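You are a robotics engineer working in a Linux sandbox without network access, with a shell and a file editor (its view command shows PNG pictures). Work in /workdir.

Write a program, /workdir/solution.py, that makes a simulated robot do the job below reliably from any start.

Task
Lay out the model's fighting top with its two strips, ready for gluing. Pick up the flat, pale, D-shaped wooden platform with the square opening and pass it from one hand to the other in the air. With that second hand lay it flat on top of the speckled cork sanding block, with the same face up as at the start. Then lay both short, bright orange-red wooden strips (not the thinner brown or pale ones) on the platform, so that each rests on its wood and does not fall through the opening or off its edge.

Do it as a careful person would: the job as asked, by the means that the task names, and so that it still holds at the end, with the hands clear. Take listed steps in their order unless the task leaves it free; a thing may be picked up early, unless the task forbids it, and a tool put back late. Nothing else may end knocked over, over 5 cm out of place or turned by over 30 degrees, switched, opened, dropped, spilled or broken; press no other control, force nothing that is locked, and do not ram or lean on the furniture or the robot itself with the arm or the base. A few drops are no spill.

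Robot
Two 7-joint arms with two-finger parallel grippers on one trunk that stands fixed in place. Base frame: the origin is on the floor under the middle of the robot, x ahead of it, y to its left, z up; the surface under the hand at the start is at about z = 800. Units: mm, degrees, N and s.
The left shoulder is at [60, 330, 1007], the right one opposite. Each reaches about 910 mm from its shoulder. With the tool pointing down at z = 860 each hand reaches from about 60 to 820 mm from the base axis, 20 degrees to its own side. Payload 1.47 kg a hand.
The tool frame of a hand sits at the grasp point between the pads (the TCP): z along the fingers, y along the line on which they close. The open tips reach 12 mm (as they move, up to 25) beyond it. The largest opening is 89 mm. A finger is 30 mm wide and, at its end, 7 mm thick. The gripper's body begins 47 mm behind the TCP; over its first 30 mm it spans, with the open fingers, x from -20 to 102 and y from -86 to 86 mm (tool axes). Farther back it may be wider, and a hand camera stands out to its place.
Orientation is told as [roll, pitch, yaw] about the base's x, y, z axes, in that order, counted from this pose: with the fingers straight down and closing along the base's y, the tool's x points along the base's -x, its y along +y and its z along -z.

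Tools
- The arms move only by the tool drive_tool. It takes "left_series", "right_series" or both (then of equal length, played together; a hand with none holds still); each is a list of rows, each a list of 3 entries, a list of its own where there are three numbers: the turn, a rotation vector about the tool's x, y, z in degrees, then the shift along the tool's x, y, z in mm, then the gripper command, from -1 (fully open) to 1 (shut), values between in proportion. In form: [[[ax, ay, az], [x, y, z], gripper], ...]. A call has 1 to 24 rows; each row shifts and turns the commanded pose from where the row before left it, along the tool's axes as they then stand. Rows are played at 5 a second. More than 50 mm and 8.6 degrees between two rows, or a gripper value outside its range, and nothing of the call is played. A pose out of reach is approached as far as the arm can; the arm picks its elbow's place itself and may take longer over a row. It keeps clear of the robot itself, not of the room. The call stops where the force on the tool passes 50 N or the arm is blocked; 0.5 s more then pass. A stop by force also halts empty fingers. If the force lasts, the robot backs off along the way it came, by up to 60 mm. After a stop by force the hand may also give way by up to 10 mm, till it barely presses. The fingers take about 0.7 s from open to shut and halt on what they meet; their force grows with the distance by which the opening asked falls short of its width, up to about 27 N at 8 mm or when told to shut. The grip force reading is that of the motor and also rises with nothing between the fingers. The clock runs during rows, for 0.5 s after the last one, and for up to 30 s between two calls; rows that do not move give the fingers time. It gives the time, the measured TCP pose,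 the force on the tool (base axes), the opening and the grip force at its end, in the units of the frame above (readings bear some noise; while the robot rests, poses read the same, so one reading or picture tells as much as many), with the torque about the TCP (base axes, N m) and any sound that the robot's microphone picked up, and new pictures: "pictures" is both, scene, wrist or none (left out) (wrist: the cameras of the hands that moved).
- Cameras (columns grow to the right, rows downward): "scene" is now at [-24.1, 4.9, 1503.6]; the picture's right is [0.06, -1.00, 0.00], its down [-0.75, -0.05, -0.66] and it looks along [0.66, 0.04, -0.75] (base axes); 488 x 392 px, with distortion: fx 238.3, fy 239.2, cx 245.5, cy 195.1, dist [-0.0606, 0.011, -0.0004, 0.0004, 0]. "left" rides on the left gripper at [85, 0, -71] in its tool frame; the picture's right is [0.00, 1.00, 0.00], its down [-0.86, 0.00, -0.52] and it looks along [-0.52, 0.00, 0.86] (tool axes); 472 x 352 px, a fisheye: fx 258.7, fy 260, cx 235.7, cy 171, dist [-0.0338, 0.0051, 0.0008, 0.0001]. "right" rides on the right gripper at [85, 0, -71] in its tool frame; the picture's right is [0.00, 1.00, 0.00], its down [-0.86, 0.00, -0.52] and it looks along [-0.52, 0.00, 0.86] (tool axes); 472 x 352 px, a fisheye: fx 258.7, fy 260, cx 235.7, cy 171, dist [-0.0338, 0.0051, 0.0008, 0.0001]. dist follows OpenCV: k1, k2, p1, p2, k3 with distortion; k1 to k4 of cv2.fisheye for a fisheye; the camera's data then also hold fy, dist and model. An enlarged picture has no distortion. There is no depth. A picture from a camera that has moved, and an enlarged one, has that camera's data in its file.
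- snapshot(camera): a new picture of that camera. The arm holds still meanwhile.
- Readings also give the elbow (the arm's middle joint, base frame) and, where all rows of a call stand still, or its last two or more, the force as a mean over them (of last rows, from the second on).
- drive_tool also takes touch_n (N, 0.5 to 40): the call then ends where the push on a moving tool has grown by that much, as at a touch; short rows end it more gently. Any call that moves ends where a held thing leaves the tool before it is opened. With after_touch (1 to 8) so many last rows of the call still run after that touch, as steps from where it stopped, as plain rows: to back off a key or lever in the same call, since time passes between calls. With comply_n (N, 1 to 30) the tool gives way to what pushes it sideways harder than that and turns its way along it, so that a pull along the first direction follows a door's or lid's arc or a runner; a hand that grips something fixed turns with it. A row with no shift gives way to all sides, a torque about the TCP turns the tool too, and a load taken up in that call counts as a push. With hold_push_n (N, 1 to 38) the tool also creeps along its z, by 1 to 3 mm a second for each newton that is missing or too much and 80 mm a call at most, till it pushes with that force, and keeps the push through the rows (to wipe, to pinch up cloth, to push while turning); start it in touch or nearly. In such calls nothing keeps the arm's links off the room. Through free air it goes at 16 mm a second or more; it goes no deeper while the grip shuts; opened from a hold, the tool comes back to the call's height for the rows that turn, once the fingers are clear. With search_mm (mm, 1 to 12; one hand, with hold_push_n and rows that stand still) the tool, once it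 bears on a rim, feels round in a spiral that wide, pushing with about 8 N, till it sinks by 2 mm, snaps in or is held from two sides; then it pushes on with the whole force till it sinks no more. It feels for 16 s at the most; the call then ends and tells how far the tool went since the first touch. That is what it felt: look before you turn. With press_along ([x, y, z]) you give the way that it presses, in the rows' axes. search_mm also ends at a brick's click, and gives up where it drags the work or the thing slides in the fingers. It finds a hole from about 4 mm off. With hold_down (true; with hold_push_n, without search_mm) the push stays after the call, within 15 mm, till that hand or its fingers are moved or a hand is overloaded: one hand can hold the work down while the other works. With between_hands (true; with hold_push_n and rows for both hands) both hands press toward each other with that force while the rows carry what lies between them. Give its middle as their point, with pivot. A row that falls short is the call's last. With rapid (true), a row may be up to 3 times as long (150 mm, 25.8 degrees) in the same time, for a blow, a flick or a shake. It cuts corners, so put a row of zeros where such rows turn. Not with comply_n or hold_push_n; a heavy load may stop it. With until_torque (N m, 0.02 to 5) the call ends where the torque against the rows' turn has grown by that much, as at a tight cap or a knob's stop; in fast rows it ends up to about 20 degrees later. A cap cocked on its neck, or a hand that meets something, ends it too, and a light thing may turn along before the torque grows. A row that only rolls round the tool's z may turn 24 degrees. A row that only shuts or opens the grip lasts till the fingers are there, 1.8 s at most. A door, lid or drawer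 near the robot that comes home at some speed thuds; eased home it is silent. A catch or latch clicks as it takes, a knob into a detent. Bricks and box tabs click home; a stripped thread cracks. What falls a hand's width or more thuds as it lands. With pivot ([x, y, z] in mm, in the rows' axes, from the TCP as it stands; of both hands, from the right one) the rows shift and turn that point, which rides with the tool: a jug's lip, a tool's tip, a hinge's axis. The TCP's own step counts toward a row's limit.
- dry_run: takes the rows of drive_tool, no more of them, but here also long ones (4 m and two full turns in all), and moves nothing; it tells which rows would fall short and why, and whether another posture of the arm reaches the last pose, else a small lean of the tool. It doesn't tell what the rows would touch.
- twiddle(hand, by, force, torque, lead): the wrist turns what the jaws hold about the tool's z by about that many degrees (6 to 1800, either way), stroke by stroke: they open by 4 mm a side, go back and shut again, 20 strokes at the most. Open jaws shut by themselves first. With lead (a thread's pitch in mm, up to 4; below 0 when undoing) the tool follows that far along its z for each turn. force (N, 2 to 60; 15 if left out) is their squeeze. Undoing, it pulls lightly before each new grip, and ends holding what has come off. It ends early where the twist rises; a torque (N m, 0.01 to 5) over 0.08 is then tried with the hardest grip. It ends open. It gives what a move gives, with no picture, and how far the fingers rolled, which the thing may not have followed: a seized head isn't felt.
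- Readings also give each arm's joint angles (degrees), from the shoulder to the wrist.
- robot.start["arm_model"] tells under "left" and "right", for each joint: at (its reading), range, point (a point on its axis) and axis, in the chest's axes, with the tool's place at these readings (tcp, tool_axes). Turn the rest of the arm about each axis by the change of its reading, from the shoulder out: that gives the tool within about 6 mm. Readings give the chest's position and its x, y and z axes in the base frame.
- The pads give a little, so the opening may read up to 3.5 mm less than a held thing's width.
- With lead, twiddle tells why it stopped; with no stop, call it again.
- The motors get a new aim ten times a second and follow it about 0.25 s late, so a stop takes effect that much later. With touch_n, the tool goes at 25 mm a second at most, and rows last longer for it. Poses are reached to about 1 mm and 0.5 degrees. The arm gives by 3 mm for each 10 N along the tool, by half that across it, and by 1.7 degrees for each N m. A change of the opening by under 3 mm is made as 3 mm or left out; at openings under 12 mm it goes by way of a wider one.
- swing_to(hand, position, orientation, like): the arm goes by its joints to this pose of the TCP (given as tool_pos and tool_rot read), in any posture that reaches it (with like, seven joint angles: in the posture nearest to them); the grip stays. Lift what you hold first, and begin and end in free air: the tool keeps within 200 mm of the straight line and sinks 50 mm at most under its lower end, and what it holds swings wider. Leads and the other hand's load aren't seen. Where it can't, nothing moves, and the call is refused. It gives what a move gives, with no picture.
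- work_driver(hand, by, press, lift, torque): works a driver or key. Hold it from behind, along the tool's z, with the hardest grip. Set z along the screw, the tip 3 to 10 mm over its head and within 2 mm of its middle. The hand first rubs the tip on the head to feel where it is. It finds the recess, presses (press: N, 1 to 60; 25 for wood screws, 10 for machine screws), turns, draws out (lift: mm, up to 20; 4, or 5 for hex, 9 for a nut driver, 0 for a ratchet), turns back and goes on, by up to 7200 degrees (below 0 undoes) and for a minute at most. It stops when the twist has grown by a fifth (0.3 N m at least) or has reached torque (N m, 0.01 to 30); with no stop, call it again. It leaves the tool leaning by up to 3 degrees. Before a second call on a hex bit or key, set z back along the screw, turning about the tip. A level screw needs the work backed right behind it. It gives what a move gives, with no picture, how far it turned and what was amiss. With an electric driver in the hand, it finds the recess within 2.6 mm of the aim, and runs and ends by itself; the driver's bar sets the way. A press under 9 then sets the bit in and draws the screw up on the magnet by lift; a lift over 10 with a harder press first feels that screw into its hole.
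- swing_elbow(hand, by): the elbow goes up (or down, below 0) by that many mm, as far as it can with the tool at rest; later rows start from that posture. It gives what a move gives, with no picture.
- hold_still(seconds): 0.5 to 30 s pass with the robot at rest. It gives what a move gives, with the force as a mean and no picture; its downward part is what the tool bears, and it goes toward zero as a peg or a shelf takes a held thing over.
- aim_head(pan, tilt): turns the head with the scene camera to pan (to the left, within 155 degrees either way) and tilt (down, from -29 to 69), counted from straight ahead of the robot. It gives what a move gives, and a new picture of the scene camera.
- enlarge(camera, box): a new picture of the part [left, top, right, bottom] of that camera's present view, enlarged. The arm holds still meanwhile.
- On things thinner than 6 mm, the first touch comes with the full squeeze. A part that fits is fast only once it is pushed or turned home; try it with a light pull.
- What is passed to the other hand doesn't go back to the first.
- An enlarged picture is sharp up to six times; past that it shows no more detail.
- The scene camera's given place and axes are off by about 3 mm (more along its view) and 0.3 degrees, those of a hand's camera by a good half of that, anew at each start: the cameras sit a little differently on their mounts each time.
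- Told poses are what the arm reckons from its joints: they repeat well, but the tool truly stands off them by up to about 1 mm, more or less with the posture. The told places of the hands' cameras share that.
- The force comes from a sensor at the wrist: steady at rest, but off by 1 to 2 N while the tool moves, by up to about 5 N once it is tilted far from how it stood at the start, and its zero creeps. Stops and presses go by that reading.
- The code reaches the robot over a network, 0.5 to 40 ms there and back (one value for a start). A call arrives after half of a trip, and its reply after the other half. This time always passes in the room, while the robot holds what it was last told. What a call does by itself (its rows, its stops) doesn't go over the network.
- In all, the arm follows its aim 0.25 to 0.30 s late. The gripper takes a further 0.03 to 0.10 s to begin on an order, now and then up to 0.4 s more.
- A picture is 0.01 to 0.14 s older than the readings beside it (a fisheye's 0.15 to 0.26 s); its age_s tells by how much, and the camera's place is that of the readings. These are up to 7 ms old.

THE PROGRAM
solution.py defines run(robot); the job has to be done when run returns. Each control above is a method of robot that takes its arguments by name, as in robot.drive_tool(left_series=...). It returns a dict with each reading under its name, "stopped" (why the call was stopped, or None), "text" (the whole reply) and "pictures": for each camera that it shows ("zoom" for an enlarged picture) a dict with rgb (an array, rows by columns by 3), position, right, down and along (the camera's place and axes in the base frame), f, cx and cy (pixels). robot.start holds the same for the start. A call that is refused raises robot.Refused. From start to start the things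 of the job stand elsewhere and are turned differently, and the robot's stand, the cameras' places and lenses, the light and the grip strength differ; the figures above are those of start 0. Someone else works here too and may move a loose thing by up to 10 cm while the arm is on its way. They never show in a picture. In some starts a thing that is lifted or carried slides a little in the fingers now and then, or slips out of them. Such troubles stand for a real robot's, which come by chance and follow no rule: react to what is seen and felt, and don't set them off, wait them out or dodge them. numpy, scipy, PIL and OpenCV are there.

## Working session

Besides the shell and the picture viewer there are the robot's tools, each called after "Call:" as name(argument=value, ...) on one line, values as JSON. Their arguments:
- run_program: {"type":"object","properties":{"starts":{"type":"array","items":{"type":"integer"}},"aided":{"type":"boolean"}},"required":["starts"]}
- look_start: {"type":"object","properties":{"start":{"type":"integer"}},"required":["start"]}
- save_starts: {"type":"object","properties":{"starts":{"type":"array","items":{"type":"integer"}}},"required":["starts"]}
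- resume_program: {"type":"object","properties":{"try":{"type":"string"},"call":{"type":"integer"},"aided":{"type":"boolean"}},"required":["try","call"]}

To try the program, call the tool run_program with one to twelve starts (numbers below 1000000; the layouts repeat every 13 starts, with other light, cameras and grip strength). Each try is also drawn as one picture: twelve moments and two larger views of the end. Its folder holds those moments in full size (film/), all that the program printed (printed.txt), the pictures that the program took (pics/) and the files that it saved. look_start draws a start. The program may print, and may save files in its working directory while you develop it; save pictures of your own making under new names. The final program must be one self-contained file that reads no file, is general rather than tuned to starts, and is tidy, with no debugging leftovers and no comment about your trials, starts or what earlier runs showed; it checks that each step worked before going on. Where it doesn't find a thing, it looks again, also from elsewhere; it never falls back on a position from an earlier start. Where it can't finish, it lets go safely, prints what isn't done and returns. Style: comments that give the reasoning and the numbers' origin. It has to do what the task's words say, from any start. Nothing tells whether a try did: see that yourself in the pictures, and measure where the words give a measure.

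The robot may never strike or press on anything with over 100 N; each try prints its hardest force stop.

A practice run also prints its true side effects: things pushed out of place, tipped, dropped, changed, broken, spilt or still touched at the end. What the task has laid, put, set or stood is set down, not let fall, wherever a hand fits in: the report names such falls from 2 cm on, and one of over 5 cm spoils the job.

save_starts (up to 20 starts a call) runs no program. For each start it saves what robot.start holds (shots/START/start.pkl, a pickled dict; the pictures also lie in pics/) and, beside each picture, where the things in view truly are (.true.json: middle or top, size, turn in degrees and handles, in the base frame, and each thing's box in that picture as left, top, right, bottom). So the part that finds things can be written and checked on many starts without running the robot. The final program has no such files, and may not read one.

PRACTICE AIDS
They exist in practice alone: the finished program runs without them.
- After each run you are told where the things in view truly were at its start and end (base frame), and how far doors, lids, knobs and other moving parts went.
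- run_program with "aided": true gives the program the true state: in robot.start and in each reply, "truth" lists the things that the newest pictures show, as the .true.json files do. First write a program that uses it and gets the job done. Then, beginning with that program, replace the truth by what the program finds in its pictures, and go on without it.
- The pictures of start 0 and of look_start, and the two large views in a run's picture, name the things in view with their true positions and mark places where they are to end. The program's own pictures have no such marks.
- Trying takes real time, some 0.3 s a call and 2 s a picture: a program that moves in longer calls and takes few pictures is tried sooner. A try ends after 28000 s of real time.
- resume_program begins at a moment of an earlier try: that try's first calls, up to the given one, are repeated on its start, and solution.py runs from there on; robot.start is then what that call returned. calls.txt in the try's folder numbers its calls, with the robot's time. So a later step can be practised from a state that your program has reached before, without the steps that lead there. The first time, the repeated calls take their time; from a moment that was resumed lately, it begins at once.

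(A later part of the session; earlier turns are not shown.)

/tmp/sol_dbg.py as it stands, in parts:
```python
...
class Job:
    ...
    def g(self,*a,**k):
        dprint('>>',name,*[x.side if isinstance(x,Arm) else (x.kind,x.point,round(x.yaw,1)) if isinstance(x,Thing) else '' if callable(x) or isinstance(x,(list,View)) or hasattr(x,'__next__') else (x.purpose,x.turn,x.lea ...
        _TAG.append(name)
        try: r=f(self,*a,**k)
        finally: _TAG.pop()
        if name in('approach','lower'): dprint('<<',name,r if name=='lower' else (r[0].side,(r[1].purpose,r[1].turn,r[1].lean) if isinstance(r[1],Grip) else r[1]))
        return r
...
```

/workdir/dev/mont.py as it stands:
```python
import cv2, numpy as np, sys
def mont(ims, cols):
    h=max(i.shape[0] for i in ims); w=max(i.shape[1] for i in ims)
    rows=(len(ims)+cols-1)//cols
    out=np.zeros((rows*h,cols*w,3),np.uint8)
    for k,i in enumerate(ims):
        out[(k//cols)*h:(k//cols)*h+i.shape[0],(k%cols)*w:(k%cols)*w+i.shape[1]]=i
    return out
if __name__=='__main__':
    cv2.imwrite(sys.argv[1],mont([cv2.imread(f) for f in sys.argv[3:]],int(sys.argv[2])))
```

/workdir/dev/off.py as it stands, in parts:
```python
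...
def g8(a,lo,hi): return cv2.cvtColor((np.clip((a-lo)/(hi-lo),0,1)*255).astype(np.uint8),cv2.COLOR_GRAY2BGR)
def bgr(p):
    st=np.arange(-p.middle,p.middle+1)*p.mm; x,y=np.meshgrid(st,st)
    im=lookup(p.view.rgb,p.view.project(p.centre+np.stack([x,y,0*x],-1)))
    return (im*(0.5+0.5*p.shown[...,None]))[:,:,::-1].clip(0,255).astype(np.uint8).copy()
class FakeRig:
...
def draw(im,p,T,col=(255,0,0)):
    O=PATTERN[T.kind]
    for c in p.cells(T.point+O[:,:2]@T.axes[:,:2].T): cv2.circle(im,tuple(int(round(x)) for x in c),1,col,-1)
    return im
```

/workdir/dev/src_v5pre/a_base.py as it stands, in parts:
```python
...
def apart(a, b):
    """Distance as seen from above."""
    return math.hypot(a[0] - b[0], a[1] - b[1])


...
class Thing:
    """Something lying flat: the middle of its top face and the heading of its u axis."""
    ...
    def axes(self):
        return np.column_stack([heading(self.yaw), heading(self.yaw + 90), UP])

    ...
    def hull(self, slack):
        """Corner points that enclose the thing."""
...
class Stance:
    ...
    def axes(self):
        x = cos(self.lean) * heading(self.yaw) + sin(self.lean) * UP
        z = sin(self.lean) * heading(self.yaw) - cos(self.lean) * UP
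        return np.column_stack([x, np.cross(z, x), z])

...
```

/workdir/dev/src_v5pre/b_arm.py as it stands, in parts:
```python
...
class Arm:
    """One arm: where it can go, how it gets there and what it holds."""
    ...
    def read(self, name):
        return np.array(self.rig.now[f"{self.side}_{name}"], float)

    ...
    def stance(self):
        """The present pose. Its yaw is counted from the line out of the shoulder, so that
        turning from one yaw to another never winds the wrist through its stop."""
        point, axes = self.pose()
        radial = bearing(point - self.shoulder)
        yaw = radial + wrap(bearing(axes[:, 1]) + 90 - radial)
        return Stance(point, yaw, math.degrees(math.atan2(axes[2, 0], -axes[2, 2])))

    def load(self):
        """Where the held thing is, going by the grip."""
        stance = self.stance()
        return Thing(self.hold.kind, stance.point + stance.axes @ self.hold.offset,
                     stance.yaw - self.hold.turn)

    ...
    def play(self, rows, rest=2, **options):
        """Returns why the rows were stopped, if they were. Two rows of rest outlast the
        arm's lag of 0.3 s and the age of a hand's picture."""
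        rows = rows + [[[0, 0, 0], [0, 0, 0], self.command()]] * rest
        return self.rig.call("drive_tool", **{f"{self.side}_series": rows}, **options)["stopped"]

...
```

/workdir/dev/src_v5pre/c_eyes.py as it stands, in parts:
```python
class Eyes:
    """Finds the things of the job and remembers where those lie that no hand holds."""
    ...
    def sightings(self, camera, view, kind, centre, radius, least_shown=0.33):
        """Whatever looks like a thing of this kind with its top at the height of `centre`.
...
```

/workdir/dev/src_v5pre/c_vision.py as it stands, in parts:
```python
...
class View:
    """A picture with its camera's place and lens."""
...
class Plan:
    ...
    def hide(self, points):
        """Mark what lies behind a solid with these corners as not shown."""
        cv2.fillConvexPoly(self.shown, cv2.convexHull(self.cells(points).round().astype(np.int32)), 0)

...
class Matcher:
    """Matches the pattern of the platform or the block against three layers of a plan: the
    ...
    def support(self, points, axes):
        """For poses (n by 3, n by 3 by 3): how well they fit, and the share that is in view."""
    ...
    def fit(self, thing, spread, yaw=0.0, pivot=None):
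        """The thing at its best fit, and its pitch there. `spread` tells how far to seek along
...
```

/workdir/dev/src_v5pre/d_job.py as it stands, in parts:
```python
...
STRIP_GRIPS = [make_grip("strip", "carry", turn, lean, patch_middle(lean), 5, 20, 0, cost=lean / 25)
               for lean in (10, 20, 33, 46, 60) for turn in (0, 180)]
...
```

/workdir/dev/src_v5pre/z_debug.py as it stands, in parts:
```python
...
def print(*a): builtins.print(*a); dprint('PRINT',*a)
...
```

View /workdir/runs/048_start121/film.png

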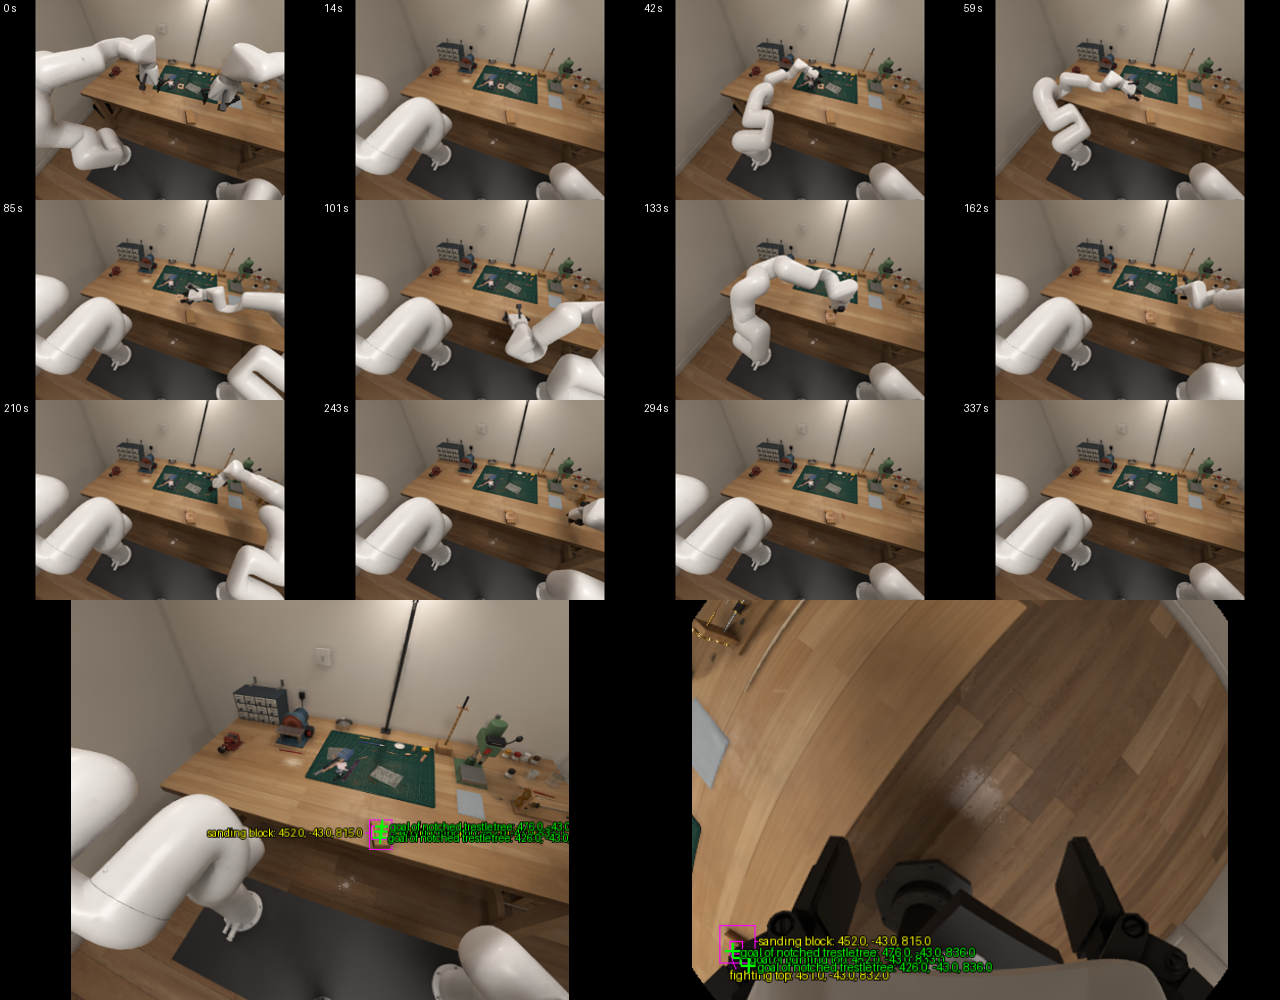

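View /workdir/runs/048_start116/film.png

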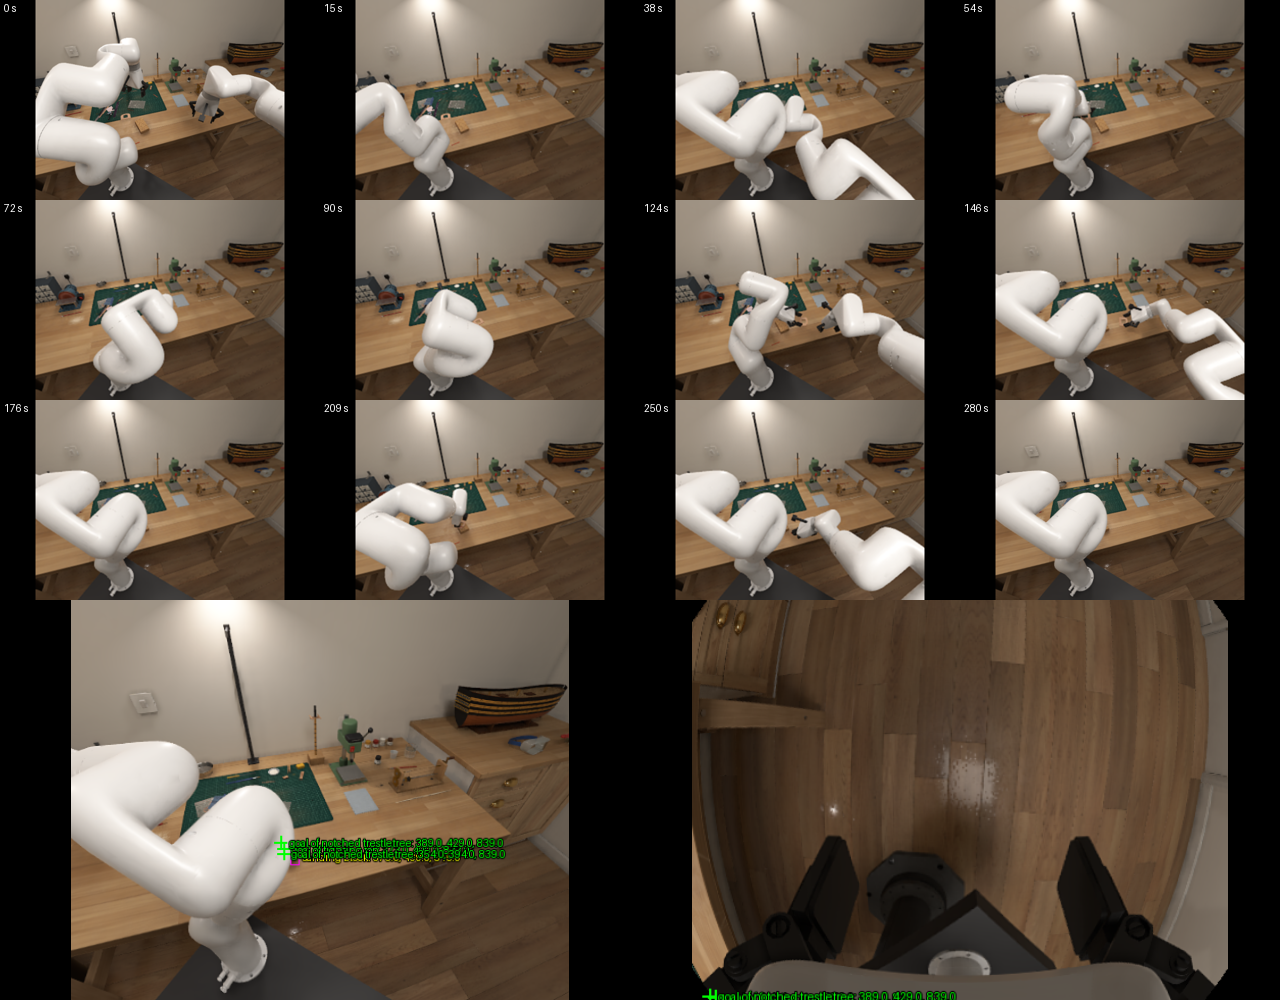

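```bash
cd /workdir; awk '$1>=135' runs/048_start121/calls.txt | grep -v dry_run | tr '\n' ';' | sed 's/drive_tool/d/g; s/ s / /g'; echo; ls runs/048_start121/pics/*.png | sed 's/.*\///' | tail -32 | tr '\n' ' '; python dev/mont.py /tmp/m.png 5 $(ls runs/048_start121/pics/*.png | tail -30 | head -30)
```

```text
136 225.0 d;137 226.4 d;138 226.4 snapshot;139 226.4 enlarge;140 229.5 d;141 231.3 d;142 234.0 d;143 235.0 d;144 235.0 snapshot;145 235.0 enlarge;146 238.1 d;148 241.5 d;149 242.9 d;150 242.9 snapshot;151 242.9 enlarge;152 245.3 enlarge;153 249.6 enlarge;154 250.3 enlarge;156 253.7 d;157 255.1 d;158 255.1 snapshot;159 255.1 enlarge;160 258.1 d;161 259.9 d;162 262.4 d;163 263.4 d;164 263.4 snapshot;165 263.4 enlarge;166 266.4 d;168 268.9 d;169 270.6 d;170 271.9 d;171 273.7 d;172 276.4 d;173 277.3 d;174 278.5 d;175 279.5 d;176 281.0 d;177 282.4 d;178 284.2 d;179 285.9 swing_to;180 285.9 snapshot;181 285.9 enlarge;182 288.3 enlarge;183 292.6 enlarge;184 293.3 enlarge;185 293.4 enlarge;186 293.4 enlarge;187 293.4 enlarge;188 293.4 enlarge;189 293.5 enlarge;190 293.5 snapshot;191 293.5 enlarge;192 293.6 enlarge;194 299.0 d;195 300.3 d;196 302.0 d;197 302.0 snapshot;198 302.1 enlarge;199 303.6 d;200 305.6 d;201 307.8 d;202 308.8 d;203 309.9 d;204 311.1 d;205 312.7 d;207 314.6 d;208 316.0 d;209 316.0 snapshot;210 316.0 enlarge;211 319.1 d;212 320.8 d;213 323.3 d;214 324.2 d;215 324.3 snapshot;216 324.3 enlarge;217 327.1 d;218 328.1 d;219 329.7 d;220 331.0 d;221 331.0 snapshot;222 331.0 enlarge;223 334.3 d;224 336.9 swing_to;
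173_right.png 174_zoom.png 179_scene.png 180_zoom.png 181_zoom.png 182_zoom.png 183_zoom.png 187_right.png 188_zoom.png 194_right.png 195_zoom.png 211_scene.png 212_zoom.png 213_zoom.png 214_zoom.png 215_zoom.png 216_zoom.png 217_zoom.png 218_zoom.png 219_zoom.png 220_zoom.png 221_scene.png 222_zoom.png 223_zoom.png 228_right.png 229_zoom.png 241_right.png 242_zoom.png 247_right.png 248_zoom.png 254_right.png 255_zoom.png 
```

View /tmp/m.png

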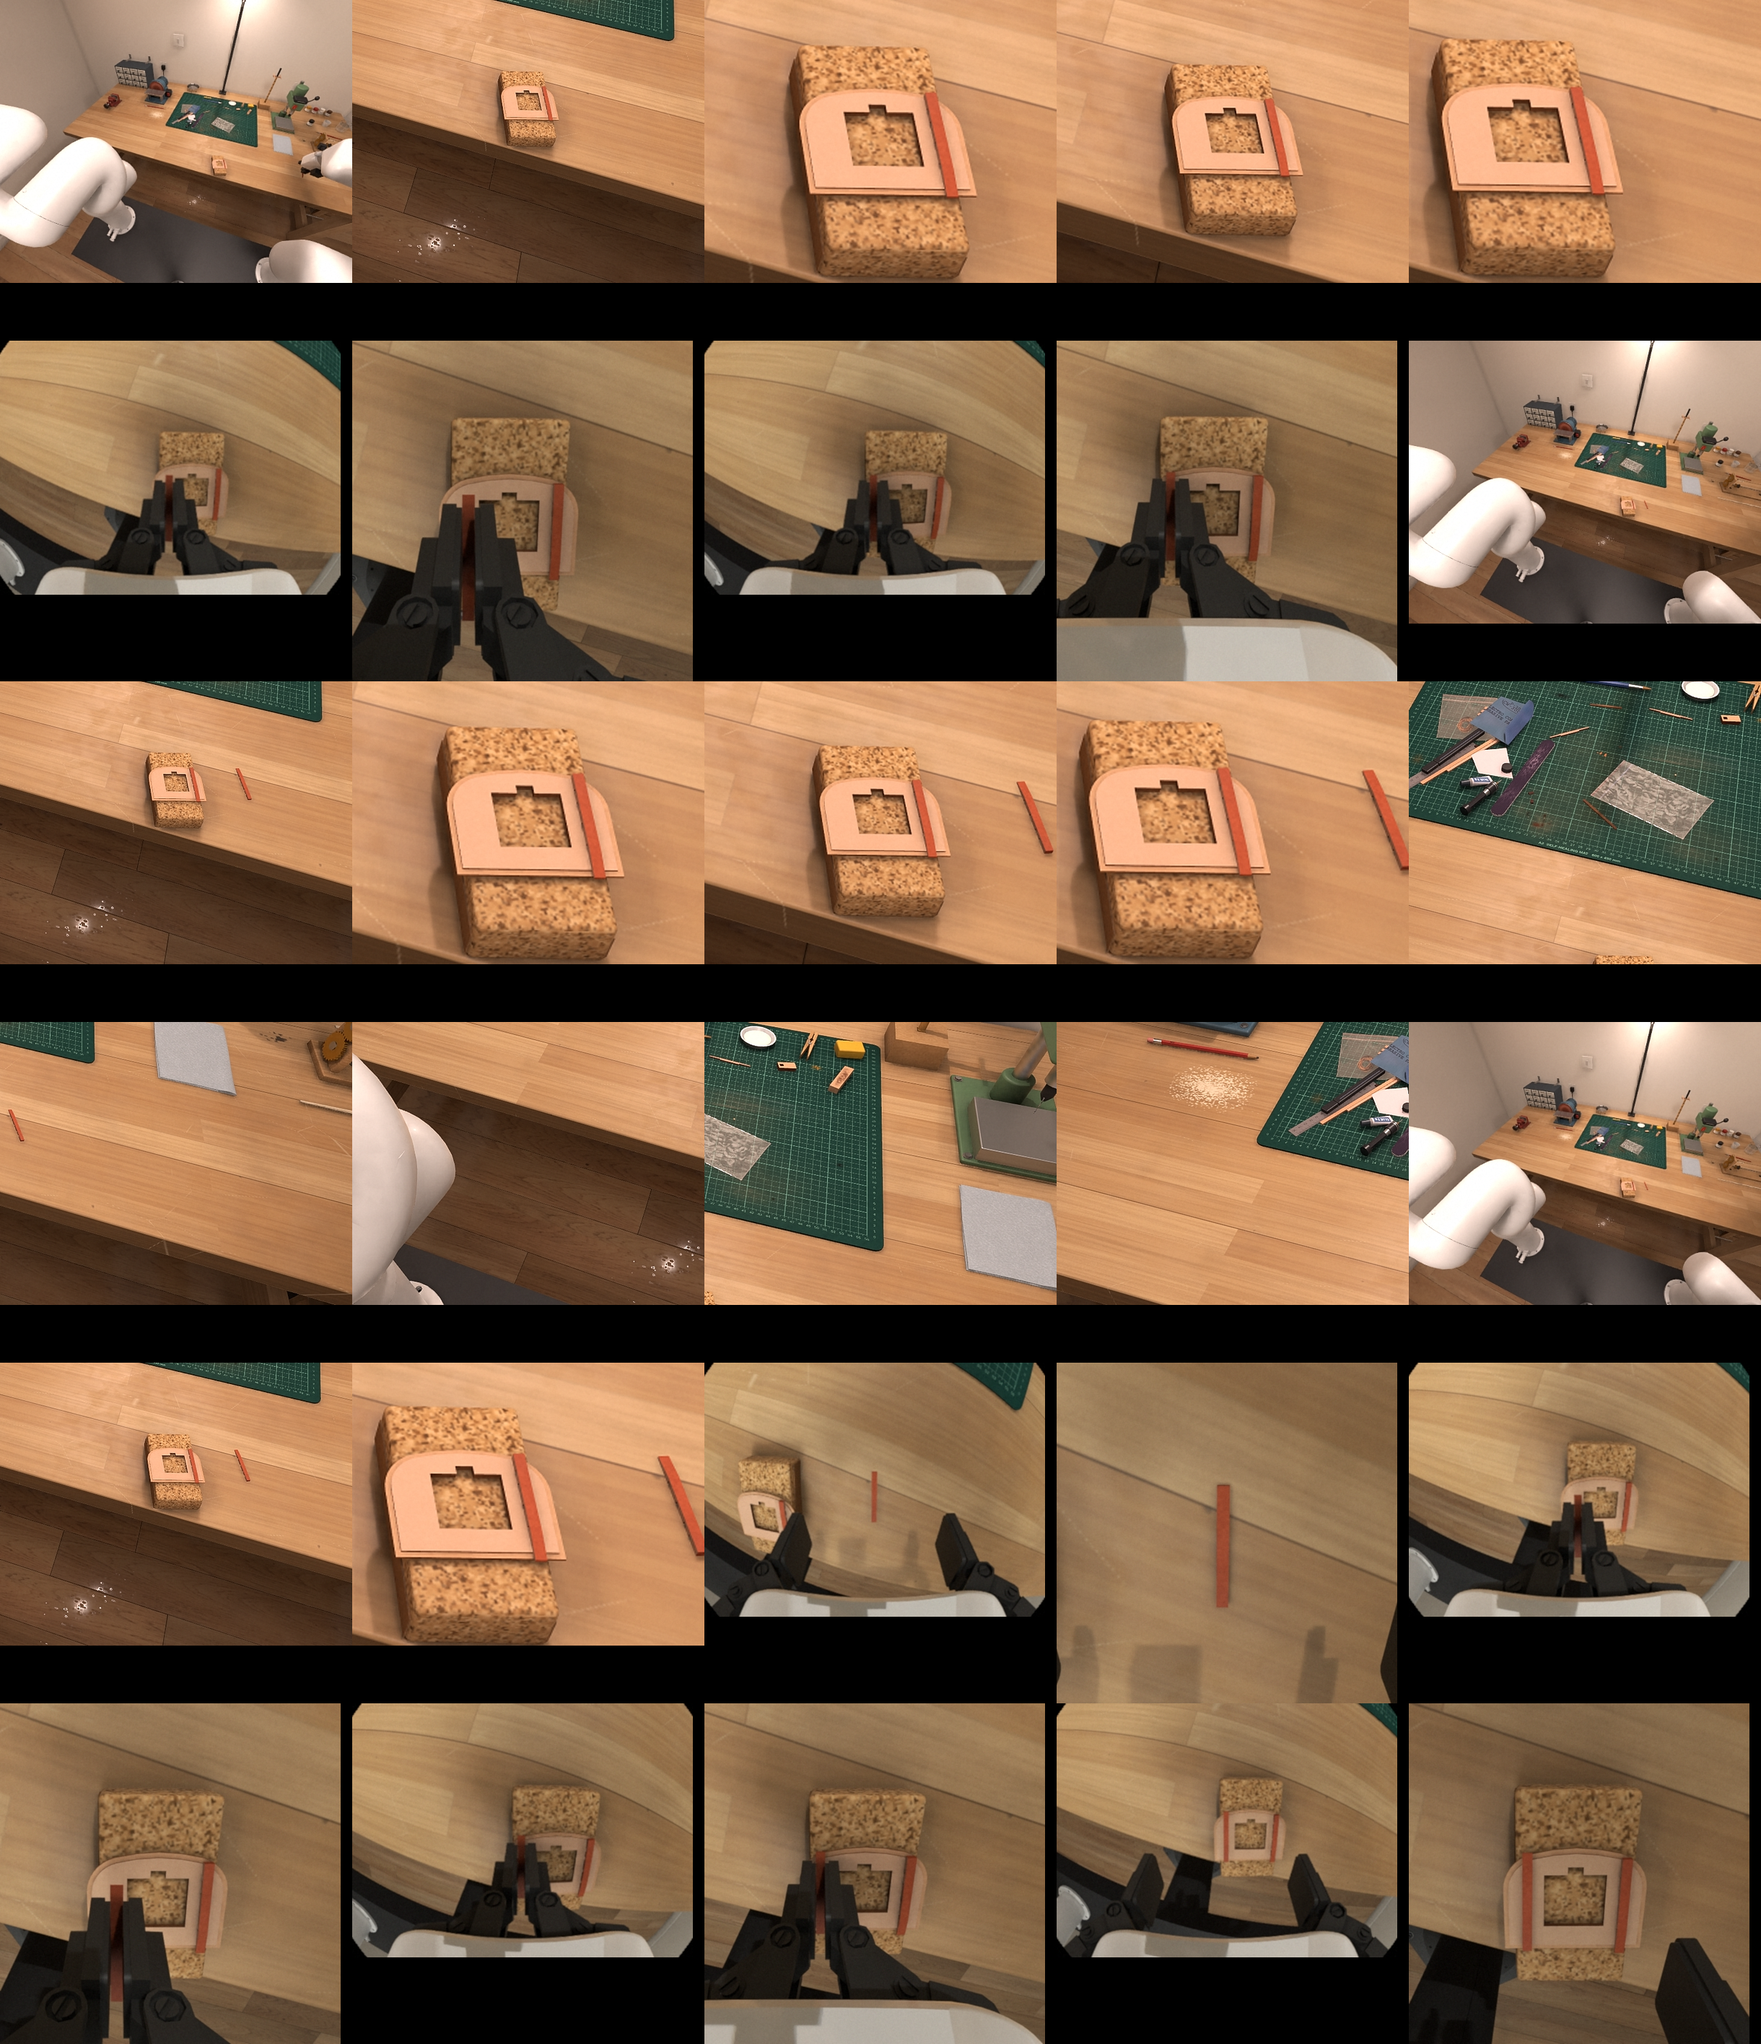

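```bash
cd /workdir; sh dev/build.sh z_debug.py; cat dev/off.py | head -50
```

```text
1441 /workdir/solution.py
import pickle,glob,sys,numpy as np,cv2,time
sys.path.insert(0,'/workdir/dev')
from mont import mont
def dprint(*a): pass
src=''.join(open('/workdir/dev/src/'+f).read() for f in ('a_base.py','b_arm.py','c_vision.py','c_eyes.py','d_job.py'))
exec(src)
np.set_printoptions(precision=1,suppress=True,linewidth=200)
NAMES={'platform':'fighting top','block':'sanding block','strip':'notched trestletree'}
def log(run):
    out=[]
    with open(run+'/log.pkl','rb') as f:
        while True:
            try: out.append(pickle.load(f))
            except EOFError: return out
def truths(e,kind): return [Thing(kind,np.array(t['centre'],float)+UP*(t['size'][2]/2-(0.5 if kind!='block' else 0)),t['yaw'],t.get('tilt',0)) for t in e['truth'] if t['name']==NAMES[kind]]
def centre_of(v,z=803):
    H,W=v.rgb.shape[:2]; L=v.lens; d=v.axes@[(W/2-L['cx'])/L['f'],(H/2-L['cy'])/L['f'],1]
    return v.eye+d*(z-v.eye[2])/d[2]
def g8(a,lo,hi): return cv2.cvtColor((np.clip((a-lo)/(hi-lo),0,1)*255).astype(np.uint8),cv2.COLOR_GRAY2BGR)
def bgr(p):
    st=np.arange(-p.middle,p.middle+1)*p.mm; x,y=np.meshgrid(st,st)
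    im=lookup(p.view.rgb,p.view.project(p.centre+np.stack([x,y,0*x],-1)))
    return (im*(0.5+0.5*p.shown[...,None]))[:,:,::-1].clip(0,255).astype(np.uint8).copy()
class FakeRig:
    def __init__(s,e): s.now=e['now']
def setup(e):
    rig=FakeRig(e); arms=[Arm(rig,x) for x in ('left','right')]
    for a in arms:
        if a.side in e.get('hold',{}):
            k,turn,lean,off=e['hold'][a.side]; a.hold=Grip(k,'carry',turn,lean,off,73.7 if k=='platform' and turn%180==0 else 56.6 if k=='platform' else 5,84,69)
    cam=e['args'].get('camera')
    return Eyes(rig,arms),next((a for a in arms if a.side==cam),None),cam,View(e['pic'])
def draw(im,p,T,col=(255,0,0)):
    O=PATTERN[T.kind]
    for c in p.cells(T.point+O[:,:2]@T.axes[:,:2].T): cv2.circle(im,tuple(int(round(x)) for x in c),1,col,-1)
    return im
```

Call:
run_program(starts=[121,116], aided=true)

```text
start 121: the program ran to its end; ended at 300 s after 180 calls; force stops 0; side effects: none; picture: runs/049_start121/film.png
truly, at the start (base frame, mm): fighting top middle [781.0, 97.0, 805.0], turned -86.0 degrees; sanding block middle [452.0, -43.0, 815.0], turned -163.0 degrees; notched trestletree middle [887.0, -166.0, 805.0], turned 91.0 degrees; notched trestletree middle [585.0, 405.0, 802.0], turned -116.0 degrees; pin vice middle [721.0, 191.0, 810.0], turned -22.0 degrees; glue tube middle [748.0, 206.0, 807.0], turned -141.0 degrees; marker cap middle [755.0, 276.0, 807.0], turned 156.0 degrees
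truly, at the end (base frame, mm): fighting top middle [451.0, -43.0, 832.0], turned -163.0 degrees; sanding block middle [452.0, -43.0, 815.0], turned -163.0 degrees; notched trestletree middle [456.0, -67.0, 835.0], turned 16.0 degrees; notched trestletree middle [443.0, -20.0, 835.0], turned -164.0 degrees
truly, parts that move: drill switch turns from -12 (shut) to 12 (open) degrees: -12 at the start, -12 to -12 on the way, -12 at the end; drill chuck turns from 0 (shut) to 360 (open) degrees: 0 at the start, 0 to 0 on the way, 0 at the end; drill quill slides from 0 (shut) to 30 (open) mm: -0 at the start, -0 to -0 on the way, -0 at the end; drill feed lever turns from 0 (shut) to 60 (open) degrees: -0 at the start, -0 to -0 on the way, -0 at the end
Trying again: the left hand missed the strip.
Trying again: the strip isn't where it was.
Done: the platform lies on the block with both strips on it.

start 116: the program ran to its end; ended at 281 s after 186 calls; force stops 0; side effects: none; picture: runs/049_start116/film.png
truly, at the start (base frame, mm): fighting top middle [389.0, 573.0, 805.0], turned -135.0 degrees; sanding block middle [374.0, 408.0, 815.0], turned -120.0 degrees; notched trestletree middle [716.0, 500.0, 805.0], turned -105.0 degrees; notched trestletree middle [246.0, 368.0, 802.0], turned -34.0 degrees; walnut batten middle [462.0, 586.0, 804.0], turned -84.0 degrees; empty zip bag middle [541.0, 585.0, 804.0], its own corners [[473.0, 622.0, 804.0], [530.0, 500.0, 804.0], [614.0, 540.0, 804.0], [556.0, 662.0, 804.0]], 100% lying open; pin vice middle [340.0, 680.0, 810.0], turned 23.0 degrees; nail file middle [412.0, 693.0, 805.0], turned 33.0 degrees; glue tube middle [348.0, 710.0, 807.0], turned -96.0 degrees; glue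 tube cap middle [329.0, 712.0, 810.0], turned -96.0 degrees; black bottle cap middle [399.0, 717.0, 807.0], turned -45.0 degrees; paper scrap middle [387.0, 738.0, 804.0], its own corners [[361.0, 729.0, 803.0], [397.0, 698.0, 803.0], [422.0, 758.0, 804.0], [386.0, 766.0, 806.0]], 100% lying open; cutting mat middle [555.0, 697.0, 801.0], turned -45.0 degrees; cotton rag middle [769.0, 277.0, 801.0], its own corners [[677.0, 262.0, 801.0], [679.0, 261.0, 803.0], [787.0, 366.0, 802.0], [785.0, 366.0, 801.0]], 52% lying open; lime strip middle [370.0, 769.0, 804.0], turned -164.0 degrees; narrow lime strip middle [395.0, 770.0, 804.0], turned -164.0 degrees
truly, at the end (base frame, mm): fighting top middle [373.0, 410.0, 832.0], turned 105.0 degrees; sanding block middle [374.0, 408.0, 815.0], turned -120.0 degrees; notched trestletree middle [351.0, 406.0, 835.0], turned -75.0 degrees; notched trestletree middle [394.0, 418.0, 835.0], turned -75.0 degrees; pin vice middle [340.0, 680.0, 810.0], turned 23.0 degrees
truly, parts that move: drill switch turns from -12 (shut) to 12 (open) degrees: -12 at the start, -12 to -12 on the way, -12 at the end; drill chuck turns from 0 (shut) to 360 (open) degrees: 0 at the start, 0 to 0 on the way, 0 at the end; drill quill slides from 0 (shut) to 30 (open) mm: -0 at the start, -0 to -0 on the way, -0 at the end; drill feed lever turns from 0 (shut) to 60 (open) degrees: -0 at the start, -0 to -0 on the way, -0 at the end
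Trying again: the left hand didn't arrive (out of reach).
Done: the platform lies on the block with both strips on it.
```

```bash
cd /workdir; cat > dev/chk121.py <<'E'
exec(open('/workdir/dev/off.py').read())
import json
from PIL import Image
d='runs/048_start121/pics/'
def pic(n):
    p=json.load(open(d+n+'.json')); p['rgb']=np.array(Image.open(d+n+'.png').convert('RGB')); return p
C=np.array([[0,1,0],[-0.857,0,-0.515],[-0.515,0,0.857]]).T
ims=[]
for w,z in (('173_right','174_zoom'),('187_right','188_zoom'),('194_right','195_zoom'),('241_right','242_zoom'),('247_right','248_zoom')):
    W=View(pic(w)); V=View(pic(z)); A=W.axes@np.linalg.inv(C); P=W.eye-A@[85,0,-71]
    now={'right_tool_pos':P,'right_tool_rot':Rotation.from_matrix(A@np.diag([-1,1,-1])).as_euler('xyz',degrees=True),'right_width':4.0,'chest position':[0,0,1007],'head pan, tilt':[0,49]}
    rig=FakeRig({'now':now}); arm=Arm(rig,'right'); st=arm.stance()
    arm.hold=min(STRIP_GRIPS,key=lambda g:abs(g.lean-st.lean)); e=Eyes(rig,[arm])
    T=Thing('platform',np.array([451,-43,833.]),-162); e.known=[Thing('strip',np.array([455,-68,836.]),-162)]
    S=e.sightings('right',V,'platform',T.point,80)
    plan=e.plan('right',V,T.point,80,80/190)
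    for t in [arm.load()]+e.known: plan.hide(t.hull(1.5))
    M=Matcher('platform',plan,0.33); F=M.fit(T,[3,3,2,0,0,3])[0]; sh=M.support(F.point[None],F.axes[None])[1]
    print(z,P,round(st.lean),[(s.point,round(s.yaw),round(s.score,2)) for s in S],'from prior',F.point,round(F.yaw,1),round(F.score,2),'shown',sh)
    im=draw(bgr(plan),plan,F); im=draw(im,plan,S[0],(0,0,255)); ims.append(im)
    ims.append(g8(plan.blue+np.minimum(plan.red,0),-0.7,-0.1))
cv2.imwrite('/tmp/m.png',np.vstack([np.hstack(ims[0::2]),np.hstack(ims[1::2])]))
E
python dev/chk121.py; grep -B12 "PRINT Trying" runs/049_start116/debug.txt | cut -c1-190 | grep -v DRY
```

```text
174_zoom [444.5 -19.4 860. ] 20 [(array([451.3, -41.4, 833. ]), 198, 0.74), (array([486.2, -15.1, 833. ]), 195, 0.23)] from prior [451.3 -41.4 833. ] -161.5 0.74 shown [0.4]
188_zoom [447.8 -22.3 899.7] 20 [(array([450.9, -42. , 833. ]), 197, 0.83), (array([492. , -41.9, 833. ]), 281, 0.24)] from prior [450.9 -42.  833. ] -162.6 0.83 shown [0.5]
195_zoom [445.1 -19.2 860.1] 20 [(array([451.4, -41.5, 833. ]), 198, 0.75), (array([492. , -40.8, 833. ]), 281, 0.23)] from prior [451.4 -41.5 833. ] -161.7 0.74 shown [0.4]
242_zoom [450.4 -20.7 899. ] 10 [(array([451. , -41.6, 833. ]), 198, 0.82), (array([484.4, -16.4, 833. ]), 198, 0.23)] from prior [451.  -41.6 833. ] -162.1 0.82 shown [0.6]
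248_zoom [447.  -18.4 858.6] 10 [(array([452.8, -39.8, 833. ]), 197, 0.62), (array([483.8, -16. , 833. ]), 200, 0.23)] from prior [451.8 -40.5 833. ] -162.8 0.88 shown [0.4]
62 t105 l 11 p [453.8 301.8 820.3] r [   0.   58. -120.] q [-65 -62 104 151   9  23  94] ez 1128 w 84.1 F [-0.3  0.3  0.6] TOUCH
63 t106 l 2 p [453.8 301.9 820.3] r [   0.   58. -120.] q [-65 -62 104 151   9  23  94] ez 1128 w 84.1 F [-0.4  0.3  0.7] 
<< lower 0.0014330791186694114
   TRUE after lower [('figh', array([467., 327., 802.]), -120.0)]
64 t107 l 3 p [453.7 301.6 821.2] r [   0.   58. -120.] q [-65 -62 104 151   9  23  94] ez 1129 w 84.1 F [-0.3  0.5  0.3] 
>> take left ('pass', 180, 58) ('platform', array([468.8, 328.4, 803. ]), np.float64(-120.2))
65 t108 l 1 p [453.6 301.4 821.9] r [   0.   58. -120.] q [-64 -62 104 151   8  23  94] ez 1129 w 73.9 F [ 0.4 -0.1  3.8] 
66 t110 l 5 p [453.  302.1 875.9] r [   0.   58. -120.] q [-58 -61  93 152   6  28  88] ez 1147 w 73.9 F [0.  0.3 0.3] 
>> approach 
68 t115 l 24 p [584.9 330.6 895.4] r [  0.  58. 112.] q [-174  -56  134   90  -88  -94   41] ez 1137 w 73.9 F [-0.3 -0.4 -0.1] 
69 t116 l 7 p [584.7 329.1 895.3] r [  0.  58. 111.] q [-174  -57  134   89  -88  -95   41] ez 1136 w 73.9 F [-0.6 -0.5 -0.1] 
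70 t117 l 6 p [542.9 337.2 895.4] r [  0.  57. 109.] q [-175  -51  135   99  -94  -94   33] ez 1159 w 73.9 F [-0.5 -0.4  0. ] 
PRINT Trying again: the left hand didn't arrive (out of reach).
```

View /tmp/m.png

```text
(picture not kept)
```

```bash
cd /workdir; cat > dev/chk121b.py <<'E'
exec(open('/workdir/dev/off.py').read())
import json
from PIL import Image
d='runs/048_start121/pics/'
def pic(n):
    p=json.load(open(d+n+'.json')); p['rgb']=np.array(Image.open(d+n+'.png').convert('RGB')); return p
C=np.array([[0,1,0],[-0.857,0,-0.515],[-0.515,0,0.857]]).T
r=np.random.default_rng(1)
for w,z in (('173_right','174_zoom'),('194_right','195_zoom'),('247_right','248_zoom')):
  W=View(pic(w)); V=View(pic(z)); A=W.axes@np.linalg.inv(C); P=W.eye-A@[85,0,-71]
  for known in (1,0):
    out=[]
    for k in range(8):
        now={'right_tool_pos':P,'right_tool_rot':Rotation.from_matrix(A@np.diag([-1,1,-1])).as_euler('xyz',degrees=True),'right_width':r.uniform(3.5,5.5),'chest position':[0,0,1007],'head pan, tilt':[0,49]}
        rig=FakeRig({'now':now}); arm=Arm(rig,'right'); st=arm.stance()
        arm.hold=min(STRIP_GRIPS,key=lambda g:abs(g.lean-st.lean)); e=Eyes(rig,[arm])
        T=Thing('platform',np.array([451,-42,833.])+[*r.normal(0,1,2),0],-162+r.normal(0,.7)); e.known=[Thing('strip',np.array([456,-66,836.])+[*r.normal(0,2.5,2),0],-162+r.normal(0,1))]*known
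        S=e.sightings('right',V,'platform',T.point,80)
        plan=e.plan('right',V,T.point,80,80/190)
        for t in [arm.load()]+e.known: plan.hide(t.hull(1.5))
        M=Matcher('platform',plan,0.33); F=M.fit(T,[1.5,1.5,0.02*(V.eye[2]-833),0,0,3])[0]
        out.append(f'{S[0].score:.2f}({apart(S[0].point,T.point):.0f})/{F.score:.2f}')
    print(z,'strip masked' if known else 'not masked  ',' '.join(out))
E
python dev/chk121b.py
```

```text
174_zoom strip masked 0.83(1)/0.83 0.86(1)/0.86 0.83(1)/0.83 0.84(1)/0.84 0.79(1)/0.79 0.86(3)/0.86 0.77(1)/0.77 0.84(2)/0.83
174_zoom not masked   0.76(3)/0.76 0.63(2)/0.76 0.64(3)/0.77 0.63(2)/0.76 0.64(2)/0.77 0.77(1)/0.77 0.62(3)/0.77 0.76(3)/0.77
195_zoom strip masked 0.83(1)/0.83 0.77(3)/0.77 0.83(2)/0.83 0.83(2)/0.83 0.77(1)/0.77 0.88(2)/0.88 0.82(2)/0.82 0.83(1)/0.83
195_zoom not masked   0.76(1)/0.76 0.62(3)/0.76 0.62(2)/0.76 0.62(2)/0.76 0.76(1)/0.76 0.75(2)/0.76 0.76(2)/0.76 0.62(2)/0.76
248_zoom strip masked 0.63(4)/0.80 0.86(4)/0.86 0.87(2)/0.87 0.76(2)/0.77 0.83(2)/0.85 0.83(2)/0.83 0.83(1)/0.85 0.86(3)/0.87
248_zoom not masked   0.76(2)/0.77 0.77(3)/0.78 0.77(2)/0.78 0.77(2)/0.77 0.77(1)/0.79 0.76(3)/0.79 0.77(2)/0.78 0.77(0)/0.78
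```

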